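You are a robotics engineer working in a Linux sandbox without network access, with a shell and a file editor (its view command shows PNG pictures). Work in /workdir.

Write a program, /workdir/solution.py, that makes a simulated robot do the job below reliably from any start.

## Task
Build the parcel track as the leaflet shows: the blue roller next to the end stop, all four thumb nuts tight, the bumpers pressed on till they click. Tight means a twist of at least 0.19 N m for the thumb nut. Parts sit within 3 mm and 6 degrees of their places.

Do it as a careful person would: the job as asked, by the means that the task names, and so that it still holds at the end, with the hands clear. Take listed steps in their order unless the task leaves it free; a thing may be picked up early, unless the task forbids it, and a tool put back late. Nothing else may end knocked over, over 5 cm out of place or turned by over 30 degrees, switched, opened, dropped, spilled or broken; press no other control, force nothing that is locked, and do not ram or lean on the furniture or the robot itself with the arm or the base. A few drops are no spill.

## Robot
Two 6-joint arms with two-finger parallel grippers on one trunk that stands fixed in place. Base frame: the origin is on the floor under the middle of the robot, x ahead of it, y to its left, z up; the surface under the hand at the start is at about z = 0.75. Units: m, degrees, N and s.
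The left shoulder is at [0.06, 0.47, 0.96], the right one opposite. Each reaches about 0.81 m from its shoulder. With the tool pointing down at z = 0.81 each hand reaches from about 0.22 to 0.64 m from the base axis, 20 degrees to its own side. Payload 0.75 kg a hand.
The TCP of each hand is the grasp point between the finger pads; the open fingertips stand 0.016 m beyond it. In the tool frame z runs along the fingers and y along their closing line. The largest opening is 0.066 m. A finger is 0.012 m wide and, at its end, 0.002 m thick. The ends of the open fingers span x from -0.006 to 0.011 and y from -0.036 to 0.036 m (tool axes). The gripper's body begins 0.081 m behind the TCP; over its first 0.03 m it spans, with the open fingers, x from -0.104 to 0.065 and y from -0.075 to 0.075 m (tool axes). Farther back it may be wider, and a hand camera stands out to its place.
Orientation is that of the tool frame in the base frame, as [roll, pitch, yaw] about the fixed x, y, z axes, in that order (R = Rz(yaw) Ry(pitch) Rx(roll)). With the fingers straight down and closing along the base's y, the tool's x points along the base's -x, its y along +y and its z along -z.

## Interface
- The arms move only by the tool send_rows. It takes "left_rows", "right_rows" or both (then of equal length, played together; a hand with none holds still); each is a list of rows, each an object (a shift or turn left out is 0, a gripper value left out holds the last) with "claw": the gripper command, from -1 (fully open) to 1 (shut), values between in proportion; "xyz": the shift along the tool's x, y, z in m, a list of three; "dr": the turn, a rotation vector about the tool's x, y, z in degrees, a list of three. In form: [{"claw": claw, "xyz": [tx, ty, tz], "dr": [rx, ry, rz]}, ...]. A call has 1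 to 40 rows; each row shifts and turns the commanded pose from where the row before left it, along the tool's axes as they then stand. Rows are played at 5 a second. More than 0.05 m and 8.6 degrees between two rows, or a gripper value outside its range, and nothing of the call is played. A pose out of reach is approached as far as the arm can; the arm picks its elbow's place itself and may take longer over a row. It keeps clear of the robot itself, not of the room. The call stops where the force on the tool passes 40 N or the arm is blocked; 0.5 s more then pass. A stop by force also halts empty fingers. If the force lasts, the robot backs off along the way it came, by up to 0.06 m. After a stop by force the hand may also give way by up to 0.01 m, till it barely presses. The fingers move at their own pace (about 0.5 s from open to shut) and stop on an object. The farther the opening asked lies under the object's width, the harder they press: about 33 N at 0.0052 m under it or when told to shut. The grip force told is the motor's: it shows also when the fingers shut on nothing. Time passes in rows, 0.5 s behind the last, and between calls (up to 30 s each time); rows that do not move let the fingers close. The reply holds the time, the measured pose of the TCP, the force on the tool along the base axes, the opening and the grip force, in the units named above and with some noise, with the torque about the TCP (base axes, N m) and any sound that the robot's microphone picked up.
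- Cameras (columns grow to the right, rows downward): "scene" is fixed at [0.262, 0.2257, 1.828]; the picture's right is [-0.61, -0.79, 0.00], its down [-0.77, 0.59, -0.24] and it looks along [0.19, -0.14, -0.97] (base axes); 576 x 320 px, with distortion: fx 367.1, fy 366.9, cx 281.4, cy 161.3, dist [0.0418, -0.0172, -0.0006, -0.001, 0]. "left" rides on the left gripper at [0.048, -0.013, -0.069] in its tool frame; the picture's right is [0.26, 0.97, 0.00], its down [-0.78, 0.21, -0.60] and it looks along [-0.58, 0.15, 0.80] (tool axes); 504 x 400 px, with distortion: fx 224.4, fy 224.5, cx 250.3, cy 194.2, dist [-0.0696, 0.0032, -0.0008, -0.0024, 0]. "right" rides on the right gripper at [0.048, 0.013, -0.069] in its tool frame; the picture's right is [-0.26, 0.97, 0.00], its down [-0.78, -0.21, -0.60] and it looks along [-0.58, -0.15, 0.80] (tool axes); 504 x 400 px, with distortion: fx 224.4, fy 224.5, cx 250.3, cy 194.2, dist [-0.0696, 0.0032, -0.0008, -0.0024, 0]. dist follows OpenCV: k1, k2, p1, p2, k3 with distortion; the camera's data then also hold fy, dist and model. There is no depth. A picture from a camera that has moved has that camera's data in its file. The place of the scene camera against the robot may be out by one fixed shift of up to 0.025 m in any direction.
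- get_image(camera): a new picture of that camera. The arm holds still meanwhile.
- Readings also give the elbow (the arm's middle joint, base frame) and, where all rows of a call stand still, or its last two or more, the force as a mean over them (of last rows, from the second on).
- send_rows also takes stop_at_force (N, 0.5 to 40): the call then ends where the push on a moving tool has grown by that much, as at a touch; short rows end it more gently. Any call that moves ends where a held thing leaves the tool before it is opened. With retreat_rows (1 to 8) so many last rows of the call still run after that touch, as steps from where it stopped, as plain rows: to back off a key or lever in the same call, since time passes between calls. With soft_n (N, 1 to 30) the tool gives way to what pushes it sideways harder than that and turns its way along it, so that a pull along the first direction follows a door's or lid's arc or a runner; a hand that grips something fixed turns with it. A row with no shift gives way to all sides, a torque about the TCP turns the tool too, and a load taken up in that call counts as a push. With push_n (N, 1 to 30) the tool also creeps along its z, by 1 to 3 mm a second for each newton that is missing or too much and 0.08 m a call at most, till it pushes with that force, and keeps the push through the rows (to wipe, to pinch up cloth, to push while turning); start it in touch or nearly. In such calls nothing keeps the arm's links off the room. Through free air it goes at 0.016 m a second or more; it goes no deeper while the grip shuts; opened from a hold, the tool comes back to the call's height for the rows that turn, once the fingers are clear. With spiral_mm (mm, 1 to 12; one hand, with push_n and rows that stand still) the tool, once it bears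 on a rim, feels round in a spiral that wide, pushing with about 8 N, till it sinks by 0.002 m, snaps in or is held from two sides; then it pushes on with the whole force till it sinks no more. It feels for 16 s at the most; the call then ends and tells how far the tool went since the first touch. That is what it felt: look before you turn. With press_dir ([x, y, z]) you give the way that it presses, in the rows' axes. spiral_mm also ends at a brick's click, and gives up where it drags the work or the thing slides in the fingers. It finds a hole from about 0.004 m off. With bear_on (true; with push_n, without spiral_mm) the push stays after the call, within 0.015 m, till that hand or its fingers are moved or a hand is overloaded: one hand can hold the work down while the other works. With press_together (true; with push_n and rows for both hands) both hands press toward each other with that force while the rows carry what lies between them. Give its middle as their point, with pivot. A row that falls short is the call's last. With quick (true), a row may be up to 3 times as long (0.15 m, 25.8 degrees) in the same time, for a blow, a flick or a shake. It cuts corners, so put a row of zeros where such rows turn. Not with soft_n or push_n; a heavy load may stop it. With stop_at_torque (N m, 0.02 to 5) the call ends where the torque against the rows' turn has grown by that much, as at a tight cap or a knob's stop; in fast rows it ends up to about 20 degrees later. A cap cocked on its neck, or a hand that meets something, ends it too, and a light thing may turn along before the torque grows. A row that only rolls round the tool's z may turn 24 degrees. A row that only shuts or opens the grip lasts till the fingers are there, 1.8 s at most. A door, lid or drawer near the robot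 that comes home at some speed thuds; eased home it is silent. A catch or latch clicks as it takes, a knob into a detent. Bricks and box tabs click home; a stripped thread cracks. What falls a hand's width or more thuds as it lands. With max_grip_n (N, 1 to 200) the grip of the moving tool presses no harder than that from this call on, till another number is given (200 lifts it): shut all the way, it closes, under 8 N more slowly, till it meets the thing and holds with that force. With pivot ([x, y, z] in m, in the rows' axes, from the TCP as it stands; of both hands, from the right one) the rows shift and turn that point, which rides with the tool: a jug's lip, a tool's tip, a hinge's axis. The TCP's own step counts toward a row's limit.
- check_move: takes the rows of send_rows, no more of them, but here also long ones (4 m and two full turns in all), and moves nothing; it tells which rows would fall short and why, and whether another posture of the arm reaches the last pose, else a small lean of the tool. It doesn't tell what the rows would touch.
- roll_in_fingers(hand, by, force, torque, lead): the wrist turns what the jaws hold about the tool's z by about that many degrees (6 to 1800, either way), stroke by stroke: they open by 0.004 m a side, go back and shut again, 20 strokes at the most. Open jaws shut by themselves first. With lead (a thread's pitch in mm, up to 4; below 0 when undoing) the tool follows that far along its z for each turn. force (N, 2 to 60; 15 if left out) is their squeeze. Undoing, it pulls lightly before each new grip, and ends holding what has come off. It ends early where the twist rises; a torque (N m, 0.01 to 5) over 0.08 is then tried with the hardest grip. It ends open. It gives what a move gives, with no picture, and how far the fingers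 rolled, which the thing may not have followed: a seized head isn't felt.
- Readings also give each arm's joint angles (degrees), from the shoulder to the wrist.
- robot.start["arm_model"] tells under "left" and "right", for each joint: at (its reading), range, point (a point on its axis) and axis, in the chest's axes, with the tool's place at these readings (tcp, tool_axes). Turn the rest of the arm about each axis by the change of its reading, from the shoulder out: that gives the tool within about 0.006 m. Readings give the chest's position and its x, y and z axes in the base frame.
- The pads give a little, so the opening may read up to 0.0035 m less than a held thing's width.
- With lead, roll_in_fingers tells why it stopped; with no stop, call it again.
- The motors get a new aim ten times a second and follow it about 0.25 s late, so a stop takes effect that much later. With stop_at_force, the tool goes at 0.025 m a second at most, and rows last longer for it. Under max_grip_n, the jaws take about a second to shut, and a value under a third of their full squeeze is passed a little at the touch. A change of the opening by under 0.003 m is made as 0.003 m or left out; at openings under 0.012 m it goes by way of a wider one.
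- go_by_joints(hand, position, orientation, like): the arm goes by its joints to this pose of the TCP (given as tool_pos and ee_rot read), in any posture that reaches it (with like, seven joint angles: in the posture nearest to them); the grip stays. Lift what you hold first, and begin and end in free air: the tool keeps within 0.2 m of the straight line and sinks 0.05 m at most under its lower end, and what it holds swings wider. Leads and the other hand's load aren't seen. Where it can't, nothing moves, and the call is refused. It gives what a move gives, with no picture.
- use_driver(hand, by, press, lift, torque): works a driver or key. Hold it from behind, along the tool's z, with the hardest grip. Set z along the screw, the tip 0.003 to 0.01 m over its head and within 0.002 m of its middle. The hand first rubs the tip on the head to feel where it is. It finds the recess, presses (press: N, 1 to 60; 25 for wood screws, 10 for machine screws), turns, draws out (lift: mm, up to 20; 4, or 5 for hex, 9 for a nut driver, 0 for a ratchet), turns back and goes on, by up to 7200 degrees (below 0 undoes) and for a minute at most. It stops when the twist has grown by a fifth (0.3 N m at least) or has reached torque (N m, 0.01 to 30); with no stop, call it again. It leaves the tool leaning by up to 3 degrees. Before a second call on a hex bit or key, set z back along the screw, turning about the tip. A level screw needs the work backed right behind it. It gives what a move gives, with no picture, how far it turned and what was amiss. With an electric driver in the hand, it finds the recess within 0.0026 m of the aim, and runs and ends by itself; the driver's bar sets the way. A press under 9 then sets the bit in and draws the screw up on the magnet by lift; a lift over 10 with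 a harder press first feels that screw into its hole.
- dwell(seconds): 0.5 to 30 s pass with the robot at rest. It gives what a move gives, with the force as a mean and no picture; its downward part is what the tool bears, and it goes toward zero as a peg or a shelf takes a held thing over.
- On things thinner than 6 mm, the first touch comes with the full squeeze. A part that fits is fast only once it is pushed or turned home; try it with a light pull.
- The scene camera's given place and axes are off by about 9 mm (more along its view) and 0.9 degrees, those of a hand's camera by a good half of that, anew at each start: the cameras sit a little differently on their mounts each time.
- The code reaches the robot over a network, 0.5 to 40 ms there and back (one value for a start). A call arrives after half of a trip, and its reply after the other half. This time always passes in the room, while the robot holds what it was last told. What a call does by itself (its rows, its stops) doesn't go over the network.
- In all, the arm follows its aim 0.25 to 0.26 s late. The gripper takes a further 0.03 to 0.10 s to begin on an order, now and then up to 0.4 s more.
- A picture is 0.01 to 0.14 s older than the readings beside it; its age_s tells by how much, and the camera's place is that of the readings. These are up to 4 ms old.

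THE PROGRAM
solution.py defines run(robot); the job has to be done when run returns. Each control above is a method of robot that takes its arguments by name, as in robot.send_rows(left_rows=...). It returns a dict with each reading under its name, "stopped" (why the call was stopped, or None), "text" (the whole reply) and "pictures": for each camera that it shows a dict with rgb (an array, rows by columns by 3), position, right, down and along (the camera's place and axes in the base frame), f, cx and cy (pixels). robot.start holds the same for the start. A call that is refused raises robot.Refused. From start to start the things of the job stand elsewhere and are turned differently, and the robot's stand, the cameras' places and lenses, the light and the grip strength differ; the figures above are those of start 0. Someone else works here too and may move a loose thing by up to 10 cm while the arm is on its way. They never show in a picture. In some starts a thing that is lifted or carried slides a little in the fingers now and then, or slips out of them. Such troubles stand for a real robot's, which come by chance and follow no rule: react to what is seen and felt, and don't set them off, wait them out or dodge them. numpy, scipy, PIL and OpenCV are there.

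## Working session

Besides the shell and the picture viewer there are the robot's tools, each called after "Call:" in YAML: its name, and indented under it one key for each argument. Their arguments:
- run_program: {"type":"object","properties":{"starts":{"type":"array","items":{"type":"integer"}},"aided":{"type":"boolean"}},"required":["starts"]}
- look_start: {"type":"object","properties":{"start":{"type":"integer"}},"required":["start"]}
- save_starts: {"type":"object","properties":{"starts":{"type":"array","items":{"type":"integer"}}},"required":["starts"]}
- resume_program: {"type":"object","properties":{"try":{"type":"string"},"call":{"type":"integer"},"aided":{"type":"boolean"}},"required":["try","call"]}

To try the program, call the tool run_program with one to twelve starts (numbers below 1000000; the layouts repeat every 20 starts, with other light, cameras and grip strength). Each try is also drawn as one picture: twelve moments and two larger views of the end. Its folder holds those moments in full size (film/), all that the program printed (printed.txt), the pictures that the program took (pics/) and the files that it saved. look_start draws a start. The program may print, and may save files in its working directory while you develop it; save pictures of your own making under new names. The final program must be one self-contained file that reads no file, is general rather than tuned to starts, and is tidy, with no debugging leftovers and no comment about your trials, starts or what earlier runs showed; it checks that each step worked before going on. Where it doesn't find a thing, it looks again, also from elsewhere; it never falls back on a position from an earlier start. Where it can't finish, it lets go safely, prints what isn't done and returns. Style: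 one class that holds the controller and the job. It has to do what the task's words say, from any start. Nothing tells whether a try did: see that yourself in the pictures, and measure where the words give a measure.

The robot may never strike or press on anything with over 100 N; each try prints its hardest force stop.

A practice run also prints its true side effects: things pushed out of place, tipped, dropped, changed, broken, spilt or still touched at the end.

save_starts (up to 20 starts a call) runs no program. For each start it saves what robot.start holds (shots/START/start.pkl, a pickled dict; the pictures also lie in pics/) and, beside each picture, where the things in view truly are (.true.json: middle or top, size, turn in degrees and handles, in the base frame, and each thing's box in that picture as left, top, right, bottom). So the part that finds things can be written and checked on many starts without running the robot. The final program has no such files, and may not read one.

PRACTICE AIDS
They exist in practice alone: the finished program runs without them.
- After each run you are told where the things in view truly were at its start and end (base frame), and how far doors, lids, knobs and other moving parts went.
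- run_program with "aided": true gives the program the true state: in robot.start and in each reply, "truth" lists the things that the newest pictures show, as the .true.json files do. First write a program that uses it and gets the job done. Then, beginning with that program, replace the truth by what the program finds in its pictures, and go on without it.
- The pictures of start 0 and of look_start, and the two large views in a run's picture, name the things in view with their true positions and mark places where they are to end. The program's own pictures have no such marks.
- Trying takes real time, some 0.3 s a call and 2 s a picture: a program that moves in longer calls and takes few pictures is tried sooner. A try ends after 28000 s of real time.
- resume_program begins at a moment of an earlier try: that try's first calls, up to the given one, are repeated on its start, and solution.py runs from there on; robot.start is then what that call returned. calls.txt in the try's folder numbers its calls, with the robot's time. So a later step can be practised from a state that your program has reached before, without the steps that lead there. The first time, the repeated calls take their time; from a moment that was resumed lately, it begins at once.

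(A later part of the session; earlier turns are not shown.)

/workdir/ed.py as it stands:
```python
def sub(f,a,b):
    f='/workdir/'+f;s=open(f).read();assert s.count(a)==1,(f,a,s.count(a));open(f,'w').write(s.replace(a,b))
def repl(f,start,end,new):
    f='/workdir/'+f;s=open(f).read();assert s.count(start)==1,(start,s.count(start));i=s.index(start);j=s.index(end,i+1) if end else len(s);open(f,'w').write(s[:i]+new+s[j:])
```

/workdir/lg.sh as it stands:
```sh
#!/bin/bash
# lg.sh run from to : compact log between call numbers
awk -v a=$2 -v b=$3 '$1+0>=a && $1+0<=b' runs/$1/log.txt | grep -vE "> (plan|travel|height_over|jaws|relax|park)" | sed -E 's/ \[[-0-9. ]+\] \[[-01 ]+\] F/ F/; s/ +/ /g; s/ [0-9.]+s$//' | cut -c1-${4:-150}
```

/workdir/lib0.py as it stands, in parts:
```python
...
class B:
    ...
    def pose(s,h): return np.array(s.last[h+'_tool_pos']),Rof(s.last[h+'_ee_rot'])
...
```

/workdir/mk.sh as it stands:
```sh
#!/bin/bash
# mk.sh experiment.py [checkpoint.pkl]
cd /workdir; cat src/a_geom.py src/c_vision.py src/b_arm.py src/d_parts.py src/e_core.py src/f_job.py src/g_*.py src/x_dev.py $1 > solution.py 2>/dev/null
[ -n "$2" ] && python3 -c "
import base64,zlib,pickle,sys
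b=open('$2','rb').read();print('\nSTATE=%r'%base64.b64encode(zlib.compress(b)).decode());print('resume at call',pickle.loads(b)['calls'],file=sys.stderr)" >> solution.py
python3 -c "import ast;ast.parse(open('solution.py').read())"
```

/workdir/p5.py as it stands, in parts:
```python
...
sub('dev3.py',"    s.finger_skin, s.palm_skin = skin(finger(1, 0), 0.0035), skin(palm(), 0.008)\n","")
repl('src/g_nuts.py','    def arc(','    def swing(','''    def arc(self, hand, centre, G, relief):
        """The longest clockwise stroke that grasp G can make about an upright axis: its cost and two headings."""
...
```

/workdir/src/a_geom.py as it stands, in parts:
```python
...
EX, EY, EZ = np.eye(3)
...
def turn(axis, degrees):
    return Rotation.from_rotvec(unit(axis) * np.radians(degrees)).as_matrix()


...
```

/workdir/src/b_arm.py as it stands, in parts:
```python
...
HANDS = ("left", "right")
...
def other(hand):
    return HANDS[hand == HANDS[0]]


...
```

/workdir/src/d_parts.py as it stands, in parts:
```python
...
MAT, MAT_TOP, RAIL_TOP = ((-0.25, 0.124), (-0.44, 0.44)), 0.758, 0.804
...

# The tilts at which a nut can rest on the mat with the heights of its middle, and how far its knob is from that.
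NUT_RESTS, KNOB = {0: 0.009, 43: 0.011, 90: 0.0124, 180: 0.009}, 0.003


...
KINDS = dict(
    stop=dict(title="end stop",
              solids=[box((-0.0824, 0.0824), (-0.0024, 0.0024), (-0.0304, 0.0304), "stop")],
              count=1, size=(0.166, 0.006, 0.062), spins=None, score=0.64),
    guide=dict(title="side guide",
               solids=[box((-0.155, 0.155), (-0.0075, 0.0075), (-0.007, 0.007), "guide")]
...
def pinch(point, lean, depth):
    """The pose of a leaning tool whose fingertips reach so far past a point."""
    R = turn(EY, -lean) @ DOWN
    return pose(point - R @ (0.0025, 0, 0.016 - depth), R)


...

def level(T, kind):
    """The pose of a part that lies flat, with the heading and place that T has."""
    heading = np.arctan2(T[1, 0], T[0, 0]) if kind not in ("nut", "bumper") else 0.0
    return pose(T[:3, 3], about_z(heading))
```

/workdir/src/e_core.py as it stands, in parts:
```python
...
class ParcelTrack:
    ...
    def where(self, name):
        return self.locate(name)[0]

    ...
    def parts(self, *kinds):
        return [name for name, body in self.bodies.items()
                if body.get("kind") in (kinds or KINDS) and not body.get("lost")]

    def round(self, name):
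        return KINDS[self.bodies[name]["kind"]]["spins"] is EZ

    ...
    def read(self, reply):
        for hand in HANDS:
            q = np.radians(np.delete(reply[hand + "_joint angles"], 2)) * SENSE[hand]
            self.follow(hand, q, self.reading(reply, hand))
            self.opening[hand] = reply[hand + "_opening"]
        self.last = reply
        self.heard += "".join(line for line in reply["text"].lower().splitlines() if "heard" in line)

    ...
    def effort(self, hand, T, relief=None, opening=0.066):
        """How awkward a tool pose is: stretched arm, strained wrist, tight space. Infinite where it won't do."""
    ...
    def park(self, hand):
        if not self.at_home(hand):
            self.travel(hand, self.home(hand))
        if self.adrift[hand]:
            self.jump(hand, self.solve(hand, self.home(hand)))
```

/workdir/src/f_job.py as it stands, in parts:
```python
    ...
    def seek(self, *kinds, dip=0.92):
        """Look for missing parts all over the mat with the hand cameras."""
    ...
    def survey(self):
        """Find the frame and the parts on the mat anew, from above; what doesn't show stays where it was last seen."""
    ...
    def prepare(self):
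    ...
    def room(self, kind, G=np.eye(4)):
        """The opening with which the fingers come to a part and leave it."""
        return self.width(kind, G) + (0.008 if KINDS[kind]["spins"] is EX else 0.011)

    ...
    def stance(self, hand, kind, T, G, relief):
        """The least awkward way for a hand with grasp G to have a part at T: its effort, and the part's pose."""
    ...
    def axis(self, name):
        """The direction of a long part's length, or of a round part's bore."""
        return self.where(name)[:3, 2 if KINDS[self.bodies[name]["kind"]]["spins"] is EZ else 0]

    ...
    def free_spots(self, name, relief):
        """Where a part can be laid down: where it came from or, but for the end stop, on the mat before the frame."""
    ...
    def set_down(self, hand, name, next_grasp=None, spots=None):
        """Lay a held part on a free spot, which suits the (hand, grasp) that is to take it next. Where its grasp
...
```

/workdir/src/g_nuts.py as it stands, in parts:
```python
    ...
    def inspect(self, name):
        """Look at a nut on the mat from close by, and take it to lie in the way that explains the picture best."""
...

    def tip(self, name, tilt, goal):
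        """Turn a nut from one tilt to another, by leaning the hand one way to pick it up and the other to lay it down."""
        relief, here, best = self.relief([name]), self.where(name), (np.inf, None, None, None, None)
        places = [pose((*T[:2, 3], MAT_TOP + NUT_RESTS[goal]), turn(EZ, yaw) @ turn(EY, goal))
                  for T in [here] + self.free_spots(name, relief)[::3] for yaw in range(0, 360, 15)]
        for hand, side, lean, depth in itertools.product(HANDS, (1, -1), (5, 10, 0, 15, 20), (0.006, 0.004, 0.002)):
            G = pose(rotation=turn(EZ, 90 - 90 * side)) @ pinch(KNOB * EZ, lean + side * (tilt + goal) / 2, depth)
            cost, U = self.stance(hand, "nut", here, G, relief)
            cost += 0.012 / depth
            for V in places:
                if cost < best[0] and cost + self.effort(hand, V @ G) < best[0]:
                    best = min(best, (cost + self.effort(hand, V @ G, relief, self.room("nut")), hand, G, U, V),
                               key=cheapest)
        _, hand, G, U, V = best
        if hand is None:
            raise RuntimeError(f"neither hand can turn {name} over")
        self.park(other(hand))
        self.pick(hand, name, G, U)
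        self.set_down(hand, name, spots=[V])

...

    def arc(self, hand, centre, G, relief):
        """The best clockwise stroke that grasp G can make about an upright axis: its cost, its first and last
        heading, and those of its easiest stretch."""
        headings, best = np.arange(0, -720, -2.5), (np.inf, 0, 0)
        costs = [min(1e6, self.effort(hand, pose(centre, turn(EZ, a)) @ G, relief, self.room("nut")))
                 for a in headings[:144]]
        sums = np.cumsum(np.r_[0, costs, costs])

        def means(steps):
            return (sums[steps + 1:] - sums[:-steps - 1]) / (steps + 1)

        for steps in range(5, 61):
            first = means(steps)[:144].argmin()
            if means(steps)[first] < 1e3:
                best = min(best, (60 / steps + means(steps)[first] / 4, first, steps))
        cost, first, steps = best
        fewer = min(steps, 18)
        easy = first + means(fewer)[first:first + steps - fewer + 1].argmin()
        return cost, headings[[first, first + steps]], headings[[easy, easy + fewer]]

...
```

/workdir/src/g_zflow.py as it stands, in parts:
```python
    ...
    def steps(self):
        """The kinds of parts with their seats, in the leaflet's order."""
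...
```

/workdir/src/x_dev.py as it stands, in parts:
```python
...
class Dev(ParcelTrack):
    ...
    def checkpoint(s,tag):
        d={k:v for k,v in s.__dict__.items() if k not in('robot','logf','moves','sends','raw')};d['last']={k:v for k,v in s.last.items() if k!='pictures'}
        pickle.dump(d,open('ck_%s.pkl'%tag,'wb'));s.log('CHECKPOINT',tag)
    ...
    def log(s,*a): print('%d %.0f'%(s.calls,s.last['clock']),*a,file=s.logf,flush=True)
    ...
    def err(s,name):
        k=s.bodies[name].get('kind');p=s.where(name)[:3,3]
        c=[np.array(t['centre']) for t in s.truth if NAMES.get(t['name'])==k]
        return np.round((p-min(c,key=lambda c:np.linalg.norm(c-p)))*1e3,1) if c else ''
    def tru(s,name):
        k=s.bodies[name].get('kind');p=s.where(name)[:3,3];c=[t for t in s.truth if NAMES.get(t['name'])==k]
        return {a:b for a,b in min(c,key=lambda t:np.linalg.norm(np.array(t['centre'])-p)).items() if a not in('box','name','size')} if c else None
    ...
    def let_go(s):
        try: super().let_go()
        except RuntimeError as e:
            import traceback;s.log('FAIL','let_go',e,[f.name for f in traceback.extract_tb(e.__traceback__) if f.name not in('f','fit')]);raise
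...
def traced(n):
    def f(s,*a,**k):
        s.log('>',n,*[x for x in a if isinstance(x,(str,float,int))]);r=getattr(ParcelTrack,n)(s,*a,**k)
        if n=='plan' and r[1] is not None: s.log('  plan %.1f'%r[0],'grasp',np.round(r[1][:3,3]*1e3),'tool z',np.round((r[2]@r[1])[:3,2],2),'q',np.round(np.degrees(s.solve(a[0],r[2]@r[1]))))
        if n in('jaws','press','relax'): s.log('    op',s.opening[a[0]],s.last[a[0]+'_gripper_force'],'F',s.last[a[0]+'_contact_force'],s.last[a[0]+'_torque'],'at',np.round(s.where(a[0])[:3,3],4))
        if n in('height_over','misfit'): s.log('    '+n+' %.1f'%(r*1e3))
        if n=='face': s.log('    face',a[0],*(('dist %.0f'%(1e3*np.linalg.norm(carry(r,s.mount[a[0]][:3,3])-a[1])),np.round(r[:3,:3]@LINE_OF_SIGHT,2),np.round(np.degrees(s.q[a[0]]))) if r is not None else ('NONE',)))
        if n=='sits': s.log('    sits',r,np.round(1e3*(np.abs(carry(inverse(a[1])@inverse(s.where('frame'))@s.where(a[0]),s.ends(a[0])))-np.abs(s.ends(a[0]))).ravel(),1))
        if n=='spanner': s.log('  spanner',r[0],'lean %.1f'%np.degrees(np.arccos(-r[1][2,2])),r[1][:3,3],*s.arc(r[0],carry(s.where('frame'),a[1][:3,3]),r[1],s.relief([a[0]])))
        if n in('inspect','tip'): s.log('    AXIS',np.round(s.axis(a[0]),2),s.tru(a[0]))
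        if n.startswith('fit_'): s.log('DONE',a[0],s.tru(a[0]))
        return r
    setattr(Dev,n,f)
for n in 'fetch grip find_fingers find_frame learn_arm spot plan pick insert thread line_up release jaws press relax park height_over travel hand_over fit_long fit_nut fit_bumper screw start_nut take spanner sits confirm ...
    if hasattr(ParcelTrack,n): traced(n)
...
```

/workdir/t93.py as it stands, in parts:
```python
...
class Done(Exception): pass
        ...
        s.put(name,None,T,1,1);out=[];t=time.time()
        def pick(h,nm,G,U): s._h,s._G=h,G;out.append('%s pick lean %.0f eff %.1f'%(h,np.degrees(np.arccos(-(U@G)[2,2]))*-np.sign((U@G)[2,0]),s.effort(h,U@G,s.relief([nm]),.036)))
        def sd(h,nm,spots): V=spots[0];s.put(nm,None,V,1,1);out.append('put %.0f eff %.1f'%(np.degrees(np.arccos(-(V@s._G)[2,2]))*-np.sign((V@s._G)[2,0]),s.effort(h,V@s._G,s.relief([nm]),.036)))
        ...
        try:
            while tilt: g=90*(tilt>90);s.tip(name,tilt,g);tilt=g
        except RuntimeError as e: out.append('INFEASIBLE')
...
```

```bash
cd /workdir && python3 - <<'E'
from ed import *
sub('src/d_parts.py','def level(','''def tipping_grasps(first, last, leans=(10, 5, 0, 15, 20), depths=(0.006, 0.004, 0.002)):
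    """Grasps with their costs that lean one way on a nut at its first tilt, and the other way at its last."""
    return [(0.012 / depth, pose(rotation=turn(EZ, 90 - 90 * side))
             @ pinch(KNOB * EZ, lean + side * (first + last) / 2, depth))
            for depth in depths for lean in leans for side in (1, -1)]


def level(''')
repl('src/g_nuts.py','    def tip(self','    def arc(','''    def tipping(self, hand, name, tilt, goal):
        """The best way for a hand to bring a nut from one tilt to another, such that it can go on from there:
        the effort, the hand, the grasp and the nut's first and last pose."""
        relief, here, opening = self.relief([name]), self.where(name), self.room("nut")
        places, best = [], (np.inf, hand, None, None, None)
        for spot, yaw in itertools.product([here] + self.free_spots(name, relief)[::3], range(0, 360, 15)):
            V = pose((*spot[:2, 3], MAT_TOP + NUT_RESTS[goal]), turn(EZ, yaw) @ turn(EY, goal))
            onward = tipping_grasps(goal, NEXT_TILT[goal], [10], [0.002]) if goal else []
            places.append((min((self.effort(hand, V @ G, relief, opening) for _, G in onward), default=0), V))
        for cost, G in tipping_grasps(tilt, goal):
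            more, U = self.stance(hand, "nut", here, G, relief)
            for later, V in places:
                total = cost + more + later
                if total < best[0] and total + self.effort(hand, V @ G) < best[0]:
                    best = min(best, (total + self.effort(hand, V @ G, relief, opening), hand, G, U, V), key=cheapest)
        return best

    def stand_up(self, name):
        """See that a nut stands on its collar. A toppled one is righted by a quarter turn at a time, and is moved
        first where it lies badly for that."""
        for _ in range(6):
            self.inspect(name)
            tilt = min(NUT_RESTS, key=lambda angle: abs(np.cos(np.radians(angle)) - self.axis(name)[2]))
            if not tilt:
                return
            _, hand, G, U, V = min((self.tipping(hand, name, tilt, goal) for goal in (NEXT_TILT[tilt], tilt)
                                    for hand in HANDS), key=lambda way: way[0] + 20 * (way[4] is None))
            if G is None:
                break
            self.park(other(hand))
            self.pick(hand, name, G, U)
            self.set_down(hand, name, spots=[V])
        raise RuntimeError(f"{name} cannot be stood up")

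''')
sub('src/g_nuts.py','''            _, hand, G, U, V = min((self.tipping(hand, name, tilt, goal) for goal in (NEXT_TILT[tilt], tilt)
                                    for hand in HANDS), key=lambda way: way[0] + 20 * (way[4] is None))
            if G is None:
                break
''','''            ways = [min((self.tipping(hand, name, tilt, goal) for hand in HANDS), key=cheapest)
                    for goal in (NEXT_TILT[tilt], tilt)]
            _, hand, G, U, V = ways[int(ways[0][0] > ways[1][0] + 8)]
            if G is None:
                break
''')
sub('src/d_parts.py','''# The tilts at which a nut can rest on the mat with the heights of its middle, and how far its knob is from that.
NUT_RESTS, KNOB = {0: 0.009, 43: 0.011, 90: 0.0124, 180: 0.009}, 0.003
''','''# The tilts at which a nut can rest on the mat with the heights of its middle, the steps in which it is righted,
# and how far its knob is from its middle.
NUT_RESTS, NEXT_TILT, KNOB = {0: 0.009, 43: 0.011, 90: 0.0124, 180: 0.009}, {180: 90, 90: 0, 43: 0}, 0.003
''')
sub('src/x_dev.py',"inspect tip'","inspect stand_up'")
sub('src/x_dev.py',"if n in('inspect','tip')","if n in('inspect','set_down')")
s=open('t93.py').read()
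s=s.replace("""            while tilt: g=90*(tilt>90);s.tip(name,tilt,g);tilt=g""","""            s.inspect=s.park=lambda n:0;s.stand_up(name)""")
open('t93.py','w').write(s)
E
./mk.sh e12.py; OMP_NUM_THREADS=1 timeout 550 python3 t93.py 0 | sed 's/right/R/g;s/left/L/g;s/pick lean/pk/g;s/eff/e/g'
```

```text
0 [ 0.55 -0.23] 180 R pk -35 e 1.7 put 55 e 0.8 R pk -35 e 0.0 put 55 e 0.7 3.3s
0 [ 0.54 -0.23] 90 INFEASIBLE 1.1s
0 [ 0.52 -0.16] 43 R pk 13 e 1.0 put 41 e 0.3 1.1s
0 [ 0.49 -0.35] 180 R pk -35 e 1.3 put 55 e 0.8 R pk -35 e 0.0 put 55 e 0.7 3.6s
0 [ 0.48 -0.15] 90 INFEASIBLE 1.2s
0 [ 0.5  -0.27] 43 R pk -16 e 0.0 put 26 e 0.2 1.2s
0 [ 0.4  -0.18] 180 R pk -35 e 1.3 put 55 e 0.9 R pk -40 e 0.2 put 50 e 0.3 3.3s
0 [ 0.45 -0.3 ] 90 R pk -35 e 0.3 put 55 e 1.1 1.2s
0 [ 0.6  -0.17] 43 R pk 22 e 0.4 put -22 e 0.0 1.3s
2 [ 0.61 -0.32] 180 R pk 50 e 2.0 put -40 e 0.0 R pk -35 e 1.0 put 55 e 1.0 3.4s
2 [ 0.61 -0.36] 90 R pk 50 e 1.0 put -40 e 0.2 1.2s
2 [ 0.5  -0.25] 43 R pk 20 e 1.0 put 41 e 0.1 1.3s
2 [ 0.47 -0.37] 180 R pk -35 e 1.3 put 55 e 0.8 R pk -40 e 0.2 put 50 e 0.4 3.2s
2 [ 0.59 -0.32] 90 R pk -36 e 1.6 put 55 e 0.6 1.3s
2 [ 0.63 -0.4 ] 43 R pk 26 e 0.0 put -16 e 0.1 1.3s
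2 [ 0.45 -0.25] 180 R pk -35 e 1.3 put 55 e 0.8 R pk -35 e 0.2 put 55 e 1.0 3.5s
2 [ 0.45 -0.33] 90 R pk -35 e 1.0 put 55 e 1.0 1.2s
2 [ 0.62 -0.34] 43 R pk 10 e 0.0 put 10 e 0.0 R pk -16 e 0.0 put 26 e 0.2 2.1s
7 [ 0.42 -0.34] 180 R pk -35 e 1.3 put 55 e 1.8 R pk -40 e 0.2 put 50 e 0.5 4.0s
7 [ 0.44 -0.41] 90 R pk -40 e 0.4 put 50 e 0.5 1.6s
7 [ 0.31 -0.24] 43 R pk -16 e 0.0 put 26 e 0.2 1.9s
7 [ 0.27 -0.36] 180 R pk -35 e 1.3 put 55 e 1.8 R pk -40 e 0.2 put 50 e 0.5 4.2s
7 [ 0.42 -0.28] 90 R pk -35 e 0.6 put 55 e 1.4 1.6s
7 [ 0.49 -0.39] 43 R pk -21 e 0.0 put 22 e 0.2 1.7s
7 [ 0.35 -0.3 ] 180 R pk -35 e 1.3 put 55 e 1.8 R pk -40 e 0.3 put 50 e 0.4 4.0s
7 [ 0.31 -0.35] 90 R pk -40 e 0.5 put 50 e 0.5 1.7s
7 [ 0.49 -0.35] 43 INFEASIBLE 1.8s
13 [ 0.63 -0.2 ] 180 R pk 50 e 1.8 put -40 e 0.0 R pk -40 e 0.2 put 50 e 0.4 2.8s
13 [ 0.62 -0.2 ] 90 R pk 22 e 0.5 put 20 e 0.1 R pk -35 e 0.2 put 55 e 1.0 2.5s
13 [ 0.51 -0.21] 43 R pk -16 e 0.0 put 26 e 0.2 1.2s
13 [ 0.45 -0.28] 180 R pk -35 e 1.3 put 55 e 0.6 R pk -35 e 0.0 put 55 e 0.6 3.4s
13 [ 0.52 -0.15] 90 R pk 18 e 2.4 put 15 e 0.1 R pk -35 e 0.2 put 55 e 1.0 2.1s
13 [ 0.56 -0.27] 43 R pk -2 e 0.0 put 41 e 0.3 1.1s
13 [ 0.51 -0.23] 180 R pk -35 e 1.3 put 55 e 0.7 R pk -40 e 0.2 put 50 e 0.3 3.1s
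13 [ 0.47 -0.32] 90 R pk -35 e 1.0 put 55 e 1.0 1.2s
13 [ 0.55 -0.19] 43 R pk 21 e 0.2 put -22 e 0.2 1.2s
```

```bash
cd /workdir && cat > e16.py <<'E'
def experiment(s):
    s.prepare();s.todo=s.steps();s.checkpoint('00');print({k:len(s.parts(k)) for k in KINDS},[np.round(s.err(n)[:2]).tolist() for n in s.parts('stop','nut')])
    for name,seq in zip(s.parts('nut'),((0,43),(0,90),(0,90,180))):
        for a,b in zip(seq,seq[1:]):
            s.inspect(name)
            _,hand,G,U,V=s.tipping('right',name,a,b)
            s.pick(hand,name,G,U);s.set_down(hand,name,spots=[V])
    s.checkpoint('01');s.survey();s.seek('nut')
    print([(n,np.round(s.axis(n),1).tolist(),s.tru(n)) for n in s.parts('nut')])
    for name in s.parts('nut'):
        try: s.stand_up(name)
        except RuntimeError as e: s.log('FAIL',e);print(e);s.let_go()
    s.survey();print([t['tilt'] for t in s.truth if t['name']=='thumb nut'])
E
./mk.sh e16.py
```

```text
(no output)
```

Call:
run_program:
  starts: [122,108]
  aided: true

```text
start 122: the program ran to its end; ended at 108 s after 51 calls; force stops 0; side effects: none; picture: runs/030_start122/film.png
truly, at the start (base frame, m): steel roller middle [0.599, 0.295, 0.771], turned 0.0 degrees; steel roller middle [0.395, 0.295, 0.771], turned 0.0 degrees; steel roller middle [0.65, 0.295, 0.771], turned 0.0 degrees; steel roller middle [0.446, 0.295, 0.771], turned 0.0 degrees; steel roller middle [0.701, 0.295, 0.771], turned 0.0 degrees; steel roller middle [0.548, 0.295, 0.771], turned 0.0 degrees; brake roller middle [0.497, 0.295, 0.771], turned 0.0 degrees; end stop middle [0.55, -0.43, 0.789], turned -90.0 degrees; side guide middle [0.472, -0.05, 0.765], turned -90.0 degrees; side guide middle [0.416, -0.03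, 0.765], turned -90.0 degrees; entry bumper middle [0.665, -0.3, 0.769], turned -90.0 degrees; thumb nut middle [0.58, -0.3, 0.767], turned -90.0 degrees; thumb nut middle [0.58, -0.362, 0.767], turned -90.0 degrees; entry bumper middle [0.665, -0.362, 0.769], turned -90.0 degrees; thumb nut middle [0.505, -0.3, 0.767], turned -90.0 degrees; thumb nut middle [0.489, -0.384, 0.767], turned -19.0 degrees
truly, at the end (base frame, m): steel roller middle [0.599, 0.295, 0.771], turned 0.0 degrees; steel roller middle [0.395, 0.295, 0.771], turned 0.0 degrees; steel roller middle [0.65, 0.295, 0.771], turned 0.0 degrees; steel roller middle [0.446, 0.295, 0.771], turned 0.0 degrees; steel roller middle [0.701, 0.295, 0.771], turned 0.0 degrees; steel roller middle [0.548, 0.295, 0.771], turned 0.0 degrees; brake roller middle [0.497, 0.295, 0.771], turned 0.0 degrees; end stop middle [0.55, -0.43, 0.789], turned -90.0 degrees; side guide middle [0.472, -0.05, 0.765], turned -90.0 degrees; side guide middle [0.416, -0.03, 0.765], turned -90.0 degrees; entry bumper middle [0.665, -0.3, 0.769], turned -90.0 degrees; thumb nut middle [0.386, -0.245, 0.767], turned -123.0 degrees; thumb nut middle [0.58, -0.362, 0.767], turned -90.0 degrees; entry bumper middle [0.665, -0.362, 0.769], turned -90.0 degrees; thumb nut middle [0.505, -0.3, 0.767], turned -90.0 degrees; thumb nut middle [0.489, -0.384, 0.767], turned -19.0 degrees
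{'stop': 1, 'guide': 2, 'blue': 1, 'steel': 6, 'bumper': 2, 'nut': 4} [[-4.0, -3.0], [-4.0, -1.0], [-5.0, -2.0], [-4.0, -1.0], [-5.0, -2.0]]
KeyError: 'kind'

start 108: the program ran to its end; ended at 151 s after 64 calls; force stops 0; side effects: none; picture: runs/030_start108/film.png
truly, at the start (base frame, m): steel roller middle [0.499, 0.295, 0.771], turned 0.0 degrees; steel roller middle [0.295, 0.295, 0.771], turned 0.0 degrees; steel roller middle [0.55, 0.295, 0.771], turned 0.0 degrees; steel roller middle [0.346, 0.295, 0.771], turned 0.0 degrees; steel roller middle [0.601, 0.295, 0.771], turned 0.0 degrees; steel roller middle [0.448, 0.295, 0.771], turned 0.0 degrees; brake roller middle [0.397, 0.295, 0.771], turned 0.0 degrees; end stop middle [0.45, -0.43, 0.789], turned -90.0 degrees; side guide middle [0.372, -0.05, 0.765], turned -90.0 degrees; side guide middle [0.314, 0.014, 0.765], turned -88.0 degrees; entry bumper middle [0.565, -0.3, 0.769], turned -90.0 degrees; thumb nut middle [0.48, -0.3, 0.767], turned -90.0 degrees; thumb nut middle [0.484, -0.389, 0.767], turned 141.0 degrees; entry bumper middle [0.565, -0.362, 0.769], turned -90.0 degrees; thumb nut middle [0.405, -0.3, 0.767], turned -90.0 degrees; thumb nut middle [0.405, -0.362, 0.767], turned -90.0 degrees
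truly, at the end (base frame, m): steel roller middle [0.499, 0.295, 0.771], turned 0.0 degrees; steel roller middle [0.295, 0.295, 0.771], turned 0.0 degrees; steel roller middle [0.55, 0.295, 0.771], turned 0.0 degrees; steel roller middle [0.346, 0.295, 0.771], turned 0.0 degrees; steel roller middle [0.601, 0.295, 0.771], turned 0.0 degrees; steel roller middle [0.448, 0.295, 0.771], turned 0.0 degrees; brake roller middle [0.397, 0.295, 0.771], turned 0.0 degrees; end stop middle [0.45, -0.43, 0.789], turned -90.0 degrees; side guide middle [0.372, -0.05, 0.765], turned -90.0 degrees; side guide middle [0.314, 0.014, 0.765], turned -88.0 degrees; entry bumper middle [0.565, -0.3, 0.769], turned -90.0 degrees; thumb nut middle [0.48, -0.3, 0.767], turned -90.0 degrees; thumb nut middle [0.484, -0.389, 0.767], turned 141.0 degrees; entry bumper middle [0.565, -0.362, 0.769], turned -90.0 degrees; thumb nut middle [0.291, -0.277, 0.769], turned -5.0 degrees; thumb nut middle [0.405, -0.362, 0.767], turned -90.0 degrees
{'stop': 1, 'guide': 2, 'blue': 1, 'steel': 6, 'bumper': 2, 'nut': 4} [[0.0, -4.0], [-0.0, -4.0], [0.0, -1.0], [1.0, -2.0], [-0.0, -2.0]]
KeyError: 'kind'
```

```bash
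cd /workdir && python3 - <<'E'
from ed import *
sub('src/x_dev.py',"if n in('inspect','set_down'): s.log('    AXIS',np.round(s.axis(a[0]),2),s.tru(a[0]))","if n in('inspect','set_down'): m=a[n=='set_down'];s.log('    AXIS',np.round(s.axis(m),2),s.err(m),s.tru(m))")
E
./mk.sh e16.py; ./lg.sh 030_start108 52 64 130 | grep -v frame | head -40
```

```text
52 131 drive r 2 [-1.2 -1.1 -1.5|-0.4 0.3 0.1] F [-4.4, -3.6, 2.5]
53 132 drive r 1 [-0.3 -0.0 -1.1|-0.0 -0.0 0.0] F [2.0, 1.3, -5.0]
54 134 drive r 5 [-0.0 -0.4 0.5|0.0 -0.2 -0.0] F [0.7, -0.2, 3.3]
55 135 op 0.0246 28.4 F [1.4, 1.7, 6.3] [-0.14, 0.14, -0.1] at [ 0.405 -0.3002 0.7806]
56 137 drive r 4 [-1.0 -1.4 -0.9|-0.2 -0.0 0.0] F [0.2, 0.4, -5.1]
56 137 > set_down right nut 1
57 143 drive r 24 [-0.3 -1.2 -1.0|-0.3 0.0 -0.1] F [-2.2, -2.0, -0.5]
58 143 v024 r nut 1 ok 0.79 89 [-0.4 -0.4 -0.3|0.2 -0.1 -0.1] far 0.6 [-0.8 -1. -1.1]
59 144 drive r 1 [-0.4 -1.2 -0.3|-0.1 0.2 -0.0] F [-4.8, -4.5, 2.2]
60 147 drive r 8 [-1.0 -0.1 1.0|0.0 0.3 0.1] F [-0.6, -0.7, 7.2]
60 147 > release right nut 1
61 148 op 0.0246 28.6 F [3.7, 2.1, 1.7] [-0.17, 0.12, 0.03] at [ 0.3015 -0.2722 0.7788]
62 149 op 0.0354 0.1 F [3.3, 2.0, -2.2] [-0.16, 0.14, 0.0] at [ 0.3015 -0.2722 0.7787]
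63 151 drive r 6 [-1.1 -1.2 -1.8|-0.4 0.3 -0.2] F [0.6, 0.0, -5.5]
64 151 v025 r nut 1 ok 0.53 50 [-3.5 1.3 0.2|0.2 -0.4 0.1] far 1.9 [ 1.9 -1.1 -0.3]
64 151 Traceback (most recent call last):
64 151 left offset [ 0.45 0.12 -0.15 -0.45 0.97 1.75 -0. -0. 0. -0.01 0.01 0. ] base [1.4 -2.5 0.1|0.0 -0.0 0.0] mount [-6.5 -0.3 
64 151 right offset [ 0.39 0.94 -0.99 -2.18 1.45 2.94 -0.03 0.03 -0.02 -0.15 -0.05 0. ] base [0.8 -0.7 1.2|-0.0 -0.1 0.0] mount [1
```

Call:
run_program:
  starts: [122,108]
  aided: true

```text
start 122: the program ran to its end; ended at 348 s after 153 calls; force stops 0; side effects: none; picture: runs/031_start122/film.png
truly, at the start (base frame, m): steel roller middle [0.599, 0.295, 0.771], turned 0.0 degrees; steel roller middle [0.395, 0.295, 0.771], turned 0.0 degrees; steel roller middle [0.65, 0.295, 0.771], turned 0.0 degrees; steel roller middle [0.446, 0.295, 0.771], turned 0.0 degrees; steel roller middle [0.701, 0.295, 0.771], turned 0.0 degrees; steel roller middle [0.548, 0.295, 0.771], turned 0.0 degrees; brake roller middle [0.497, 0.295, 0.771], turned 0.0 degrees; end stop middle [0.55, -0.43, 0.789], turned -90.0 degrees; side guide middle [0.472, -0.05, 0.765], turned -90.0 degrees; side guide middle [0.416, -0.03, 0.765], turned -90.0 degrees; entry bumper middle [0.665, -0.3, 0.769], turned -90.0 degrees; thumb nut middle [0.58, -0.3, 0.767], turned -90.0 degrees; thumb nut middle [0.58, -0.362, 0.767], turned -90.0 degrees; entry bumper middle [0.665, -0.362, 0.769], turned -90.0 degrees; thumb nut middle [0.505, -0.3, 0.767], turned -90.0 degrees; thumb nut middle [0.489, -0.384, 0.767], turned -19.0 degrees
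truly, at the end (base frame, m): steel roller middle [0.599, 0.295, 0.771], turned 0.0 degrees; steel roller middle [0.395, 0.295, 0.771], turned 0.0 degrees; steel roller middle [0.65, 0.295, 0.771], turned 0.0 degrees; steel roller middle [0.446, 0.295, 0.771], turned 0.0 degrees; steel roller middle [0.701, 0.295, 0.771], turned 0.0 degrees; steel roller middle [0.548, 0.295, 0.771], turned 0.0 degrees; brake roller middle [0.497, 0.295, 0.771], turned 0.0 degrees; end stop middle [0.55, -0.43, 0.789], turned -90.0 degrees; side guide middle [0.472, -0.05, 0.765], turned -90.0 degrees; side guide middle [0.416, -0.03, 0.765], turned -90.0 degrees; entry bumper middle [0.665, -0.3, 0.769], turned -90.0 degrees; thumb nut middle [0.387, -0.243, 0.767], turned -124.0 degrees; thumb nut middle [0.454, -0.24, 0.771], turned -126.0 degrees; entry bumper middle [0.665, -0.362, 0.769], turned -90.0 degrees; thumb nut middle [0.395, 0.165, 0.767], turned -74.0 degrees; thumb nut middle [0.489, -0.384, 0.767], turned -19.0 degrees
{'stop': 1, 'guide': 2, 'blue': 1, 'steel': 6, 'bumper': 2, 'nut': 4} [[-4.0, -3.0], [-4.0, -2.0], [-4.0, -2.0], [-4.0, -1.0], [-5.0, -2.0]]
[('nut 1', [0.0, 0.0, 1.0], {'centre': [0.489, -0.384, 0.767], 'yaw': -19.0, 'tilt': 0, 'foot_top_z': [0.758, 0.776]}), ('nut 2', [-0.0, -0.0, 1.0], {'centre': [0.387, -0.243, 0.767], 'yaw': -124.0, 'tilt': 0, 'foot_top_z': [0.758, 0.776]}), ('nut 3', [-0.0, 0.0, 1.0], {'centre': [0.454, -0.24, 0.771], 'yaw': -126.0, 'tilt': 88, 'foot_top_z': [0.755, 0.787]}), ('nut 4', [-0.0, 0.0, -1.0], {'centre': [0.456, -0.28, 0.767], 'yaw': -14.0, 'tilt': 180, 'foot_top_z': [0.758, 0.776]})]
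[0, 88, 0, 0]

start 108: the program ran to its end; ended at 245 s after 105 calls; force stops 0; side effects: none; picture: runs/031_start108/film.png
truly, at the start (base frame, m): steel roller middle [0.499, 0.295, 0.771], turned 0.0 degrees; steel roller middle [0.295, 0.295, 0.771], turned 0.0 degrees; steel roller middle [0.55, 0.295, 0.771], turned 0.0 degrees; steel roller middle [0.346, 0.295, 0.771], turned 0.0 degrees; steel roller middle [0.601, 0.295, 0.771], turned 0.0 degrees; steel roller middle [0.448, 0.295, 0.771], turned 0.0 degrees; brake roller middle [0.397, 0.295, 0.771], turned 0.0 degrees; end stop middle [0.45, -0.43, 0.789], turned -90.0 degrees; side guide middle [0.372, -0.05, 0.765], turned -90.0 degrees; side guide middle [0.314, 0.014, 0.765], turned -88.0 degrees; entry bumper middle [0.565, -0.3, 0.769], turned -90.0 degrees; thumb nut middle [0.48, -0.3, 0.767], turned -90.0 degrees; thumb nut middle [0.484, -0.389, 0.767], turned 141.0 degrees; entry bumper middle [0.565, -0.362, 0.769], turned -90.0 degrees; thumb nut middle [0.405, -0.3, 0.767], turned -90.0 degrees; thumb nut middle [0.405, -0.362, 0.767], turned -90.0 degrees
truly, at the end (base frame, m): steel roller middle [0.499, 0.295, 0.771], turned 0.0 degrees; steel roller middle [0.295, 0.295, 0.771], turned 0.0 degrees; steel roller middle [0.55, 0.295, 0.771], turned 0.0 degrees; steel roller middle [0.346, 0.295, 0.771], turned 0.0 degrees; steel roller middle [0.601, 0.295, 0.771], turned 0.0 degrees; steel roller middle [0.448, 0.295, 0.771], turned 0.0 degrees; brake roller middle [0.397, 0.295, 0.771], turned 0.0 degrees; end stop middle [0.45, -0.43, 0.789], turned -90.0 degrees; side guide middle [0.372, -0.05, 0.765], turned -90.0 degrees; side guide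 middle [0.314, 0.014, 0.765], turned -88.0 degrees; entry bumper middle [0.565, -0.3, 0.769], turned -90.0 degrees; thumb nut middle [0.362, 0.166, 0.771], turned -68.0 degrees; thumb nut middle [0.484, -0.389, 0.767], turned 141.0 degrees; entry bumper middle [0.565, -0.362, 0.769], turned -90.0 degrees; thumb nut middle [0.293, -0.279, 0.769], turned -5.0 degrees; thumb nut middle [0.383, -0.278, 0.771], turned 39.0 degrees
{'stop': 1, 'guide': 2, 'blue': 1, 'steel': 6, 'bumper': 2, 'nut': 4} [[-0.0, -5.0], [-1.0, -6.0], [2.0, -3.0], [-0.0, -3.0], [-2.0, -3.0]]
TypeError: 'NoneType' object is not subscriptable
```

```bash
cd /workdir && ls && wc -l src/* && ls runs | tail -30 && cat mk.sh
```

```text
ba.py
crop.py
dev.py
dev2.py
dev3.py
e1.py
e10.py
e11.py
e12.py
e13.py
e14.py
e15.py
e16.py
e2.py
e3.py
e4.py
e5.py
e6.py
e7.py
e8.py
e9.py
ed.py
fake.py
geo.py
lg.sh
lib0.py
map.npy
mk.sh
mo.py
mont.py
p1.py
p10.py
p11.py
p12.py
p13.py
p14.py
p15.py
p16.py
p2.py
p3.py
p4.py
p5.py
p6.py
p7.py
p8.py
p9.py
pics
runs
shots
sm.py
solution.py
spots.json
src
src_bak1
src_bak2
src_bak3
src_bak4
src_bak5
src_bak6
src_bak7
src_bak8
start0
t1.py
t10.py
t11.py
t12.py
t13.py
t14.py
t15.py
t16.py
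t17.py
t2.py
t20.py
t21.py
t22.py
t23.py
t24.py
t25.py
t26.py
t27.py
t28.py
t29.py
t3.py
t30.py
t31.py
t32.py
t33.py
t34.py
t35.py
t36.py
t37.py
t38.py
t39.py
t4.py
t40.py
t41.py
t42.py
t43.py
t44.py
t45.py
t46.py
t47.py
t48.py
t49.py
t5.py
t50.py
t51.py
t52.py
t53.py
t54.py
t55.py
t56.py
t57.py
t58.py
t59.py
t6.py
t60.py
t61.py
t62.py
t63.py
t64.py
t65.py
t66.py
t67.py
t68.py
t69.py
t7.py
t70.py
t71.py
t72.py
t73.py
t74.py
t75.py
t76.py
t77.py
t8.py
t80.py
t81.py
t9.py
t93.py
v
zo.py
    80 src/a_geom.py
   102 src/b_arm.py
   365 src/c_vision.py
   144 src/d_parts.py
   446 src/e_core.py
   518 src/f_job.py
   238 src/g_nuts.py
    94 src/g_zflow.py
   101 src/x_dev.py
  2088 total
026_start112
027_start108
027_start119
027_start121
027_start122
027_start124
027_start125
027_start126
027_start127
027_start128
027_start130
027_start135
027_start136
028_start108
029_start108
029_start119
029_start121
029_start122
029_start124
029_start125
029_start126
029_start127
029_start128
029_start130
029_start135
029_start136
030_start108
030_start122
031_start108
031_start122
#!/bin/bash
# mk.sh experiment.py [checkpoint.pkl]
cd /workdir; cat src/a_geom.py src/c_vision.py src/b_arm.py src/d_parts.py src/e_core.py src/f_job.py src/g_*.py src/x_dev.py $1 > solution.py 2>/dev/null
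[ -n "$2" ] && python3 -c "
import base64,zlib,pickle,sys
b=open('$2','rb').read();print('\nSTATE=%r'%base64.b64encode(zlib.compress(b)).decode());print('resume at call',pickle.loads(b)['calls'],file=sys.stderr)" >> solution.py
python3 -c "import ast;ast.parse(open('solution.py').read())"
```

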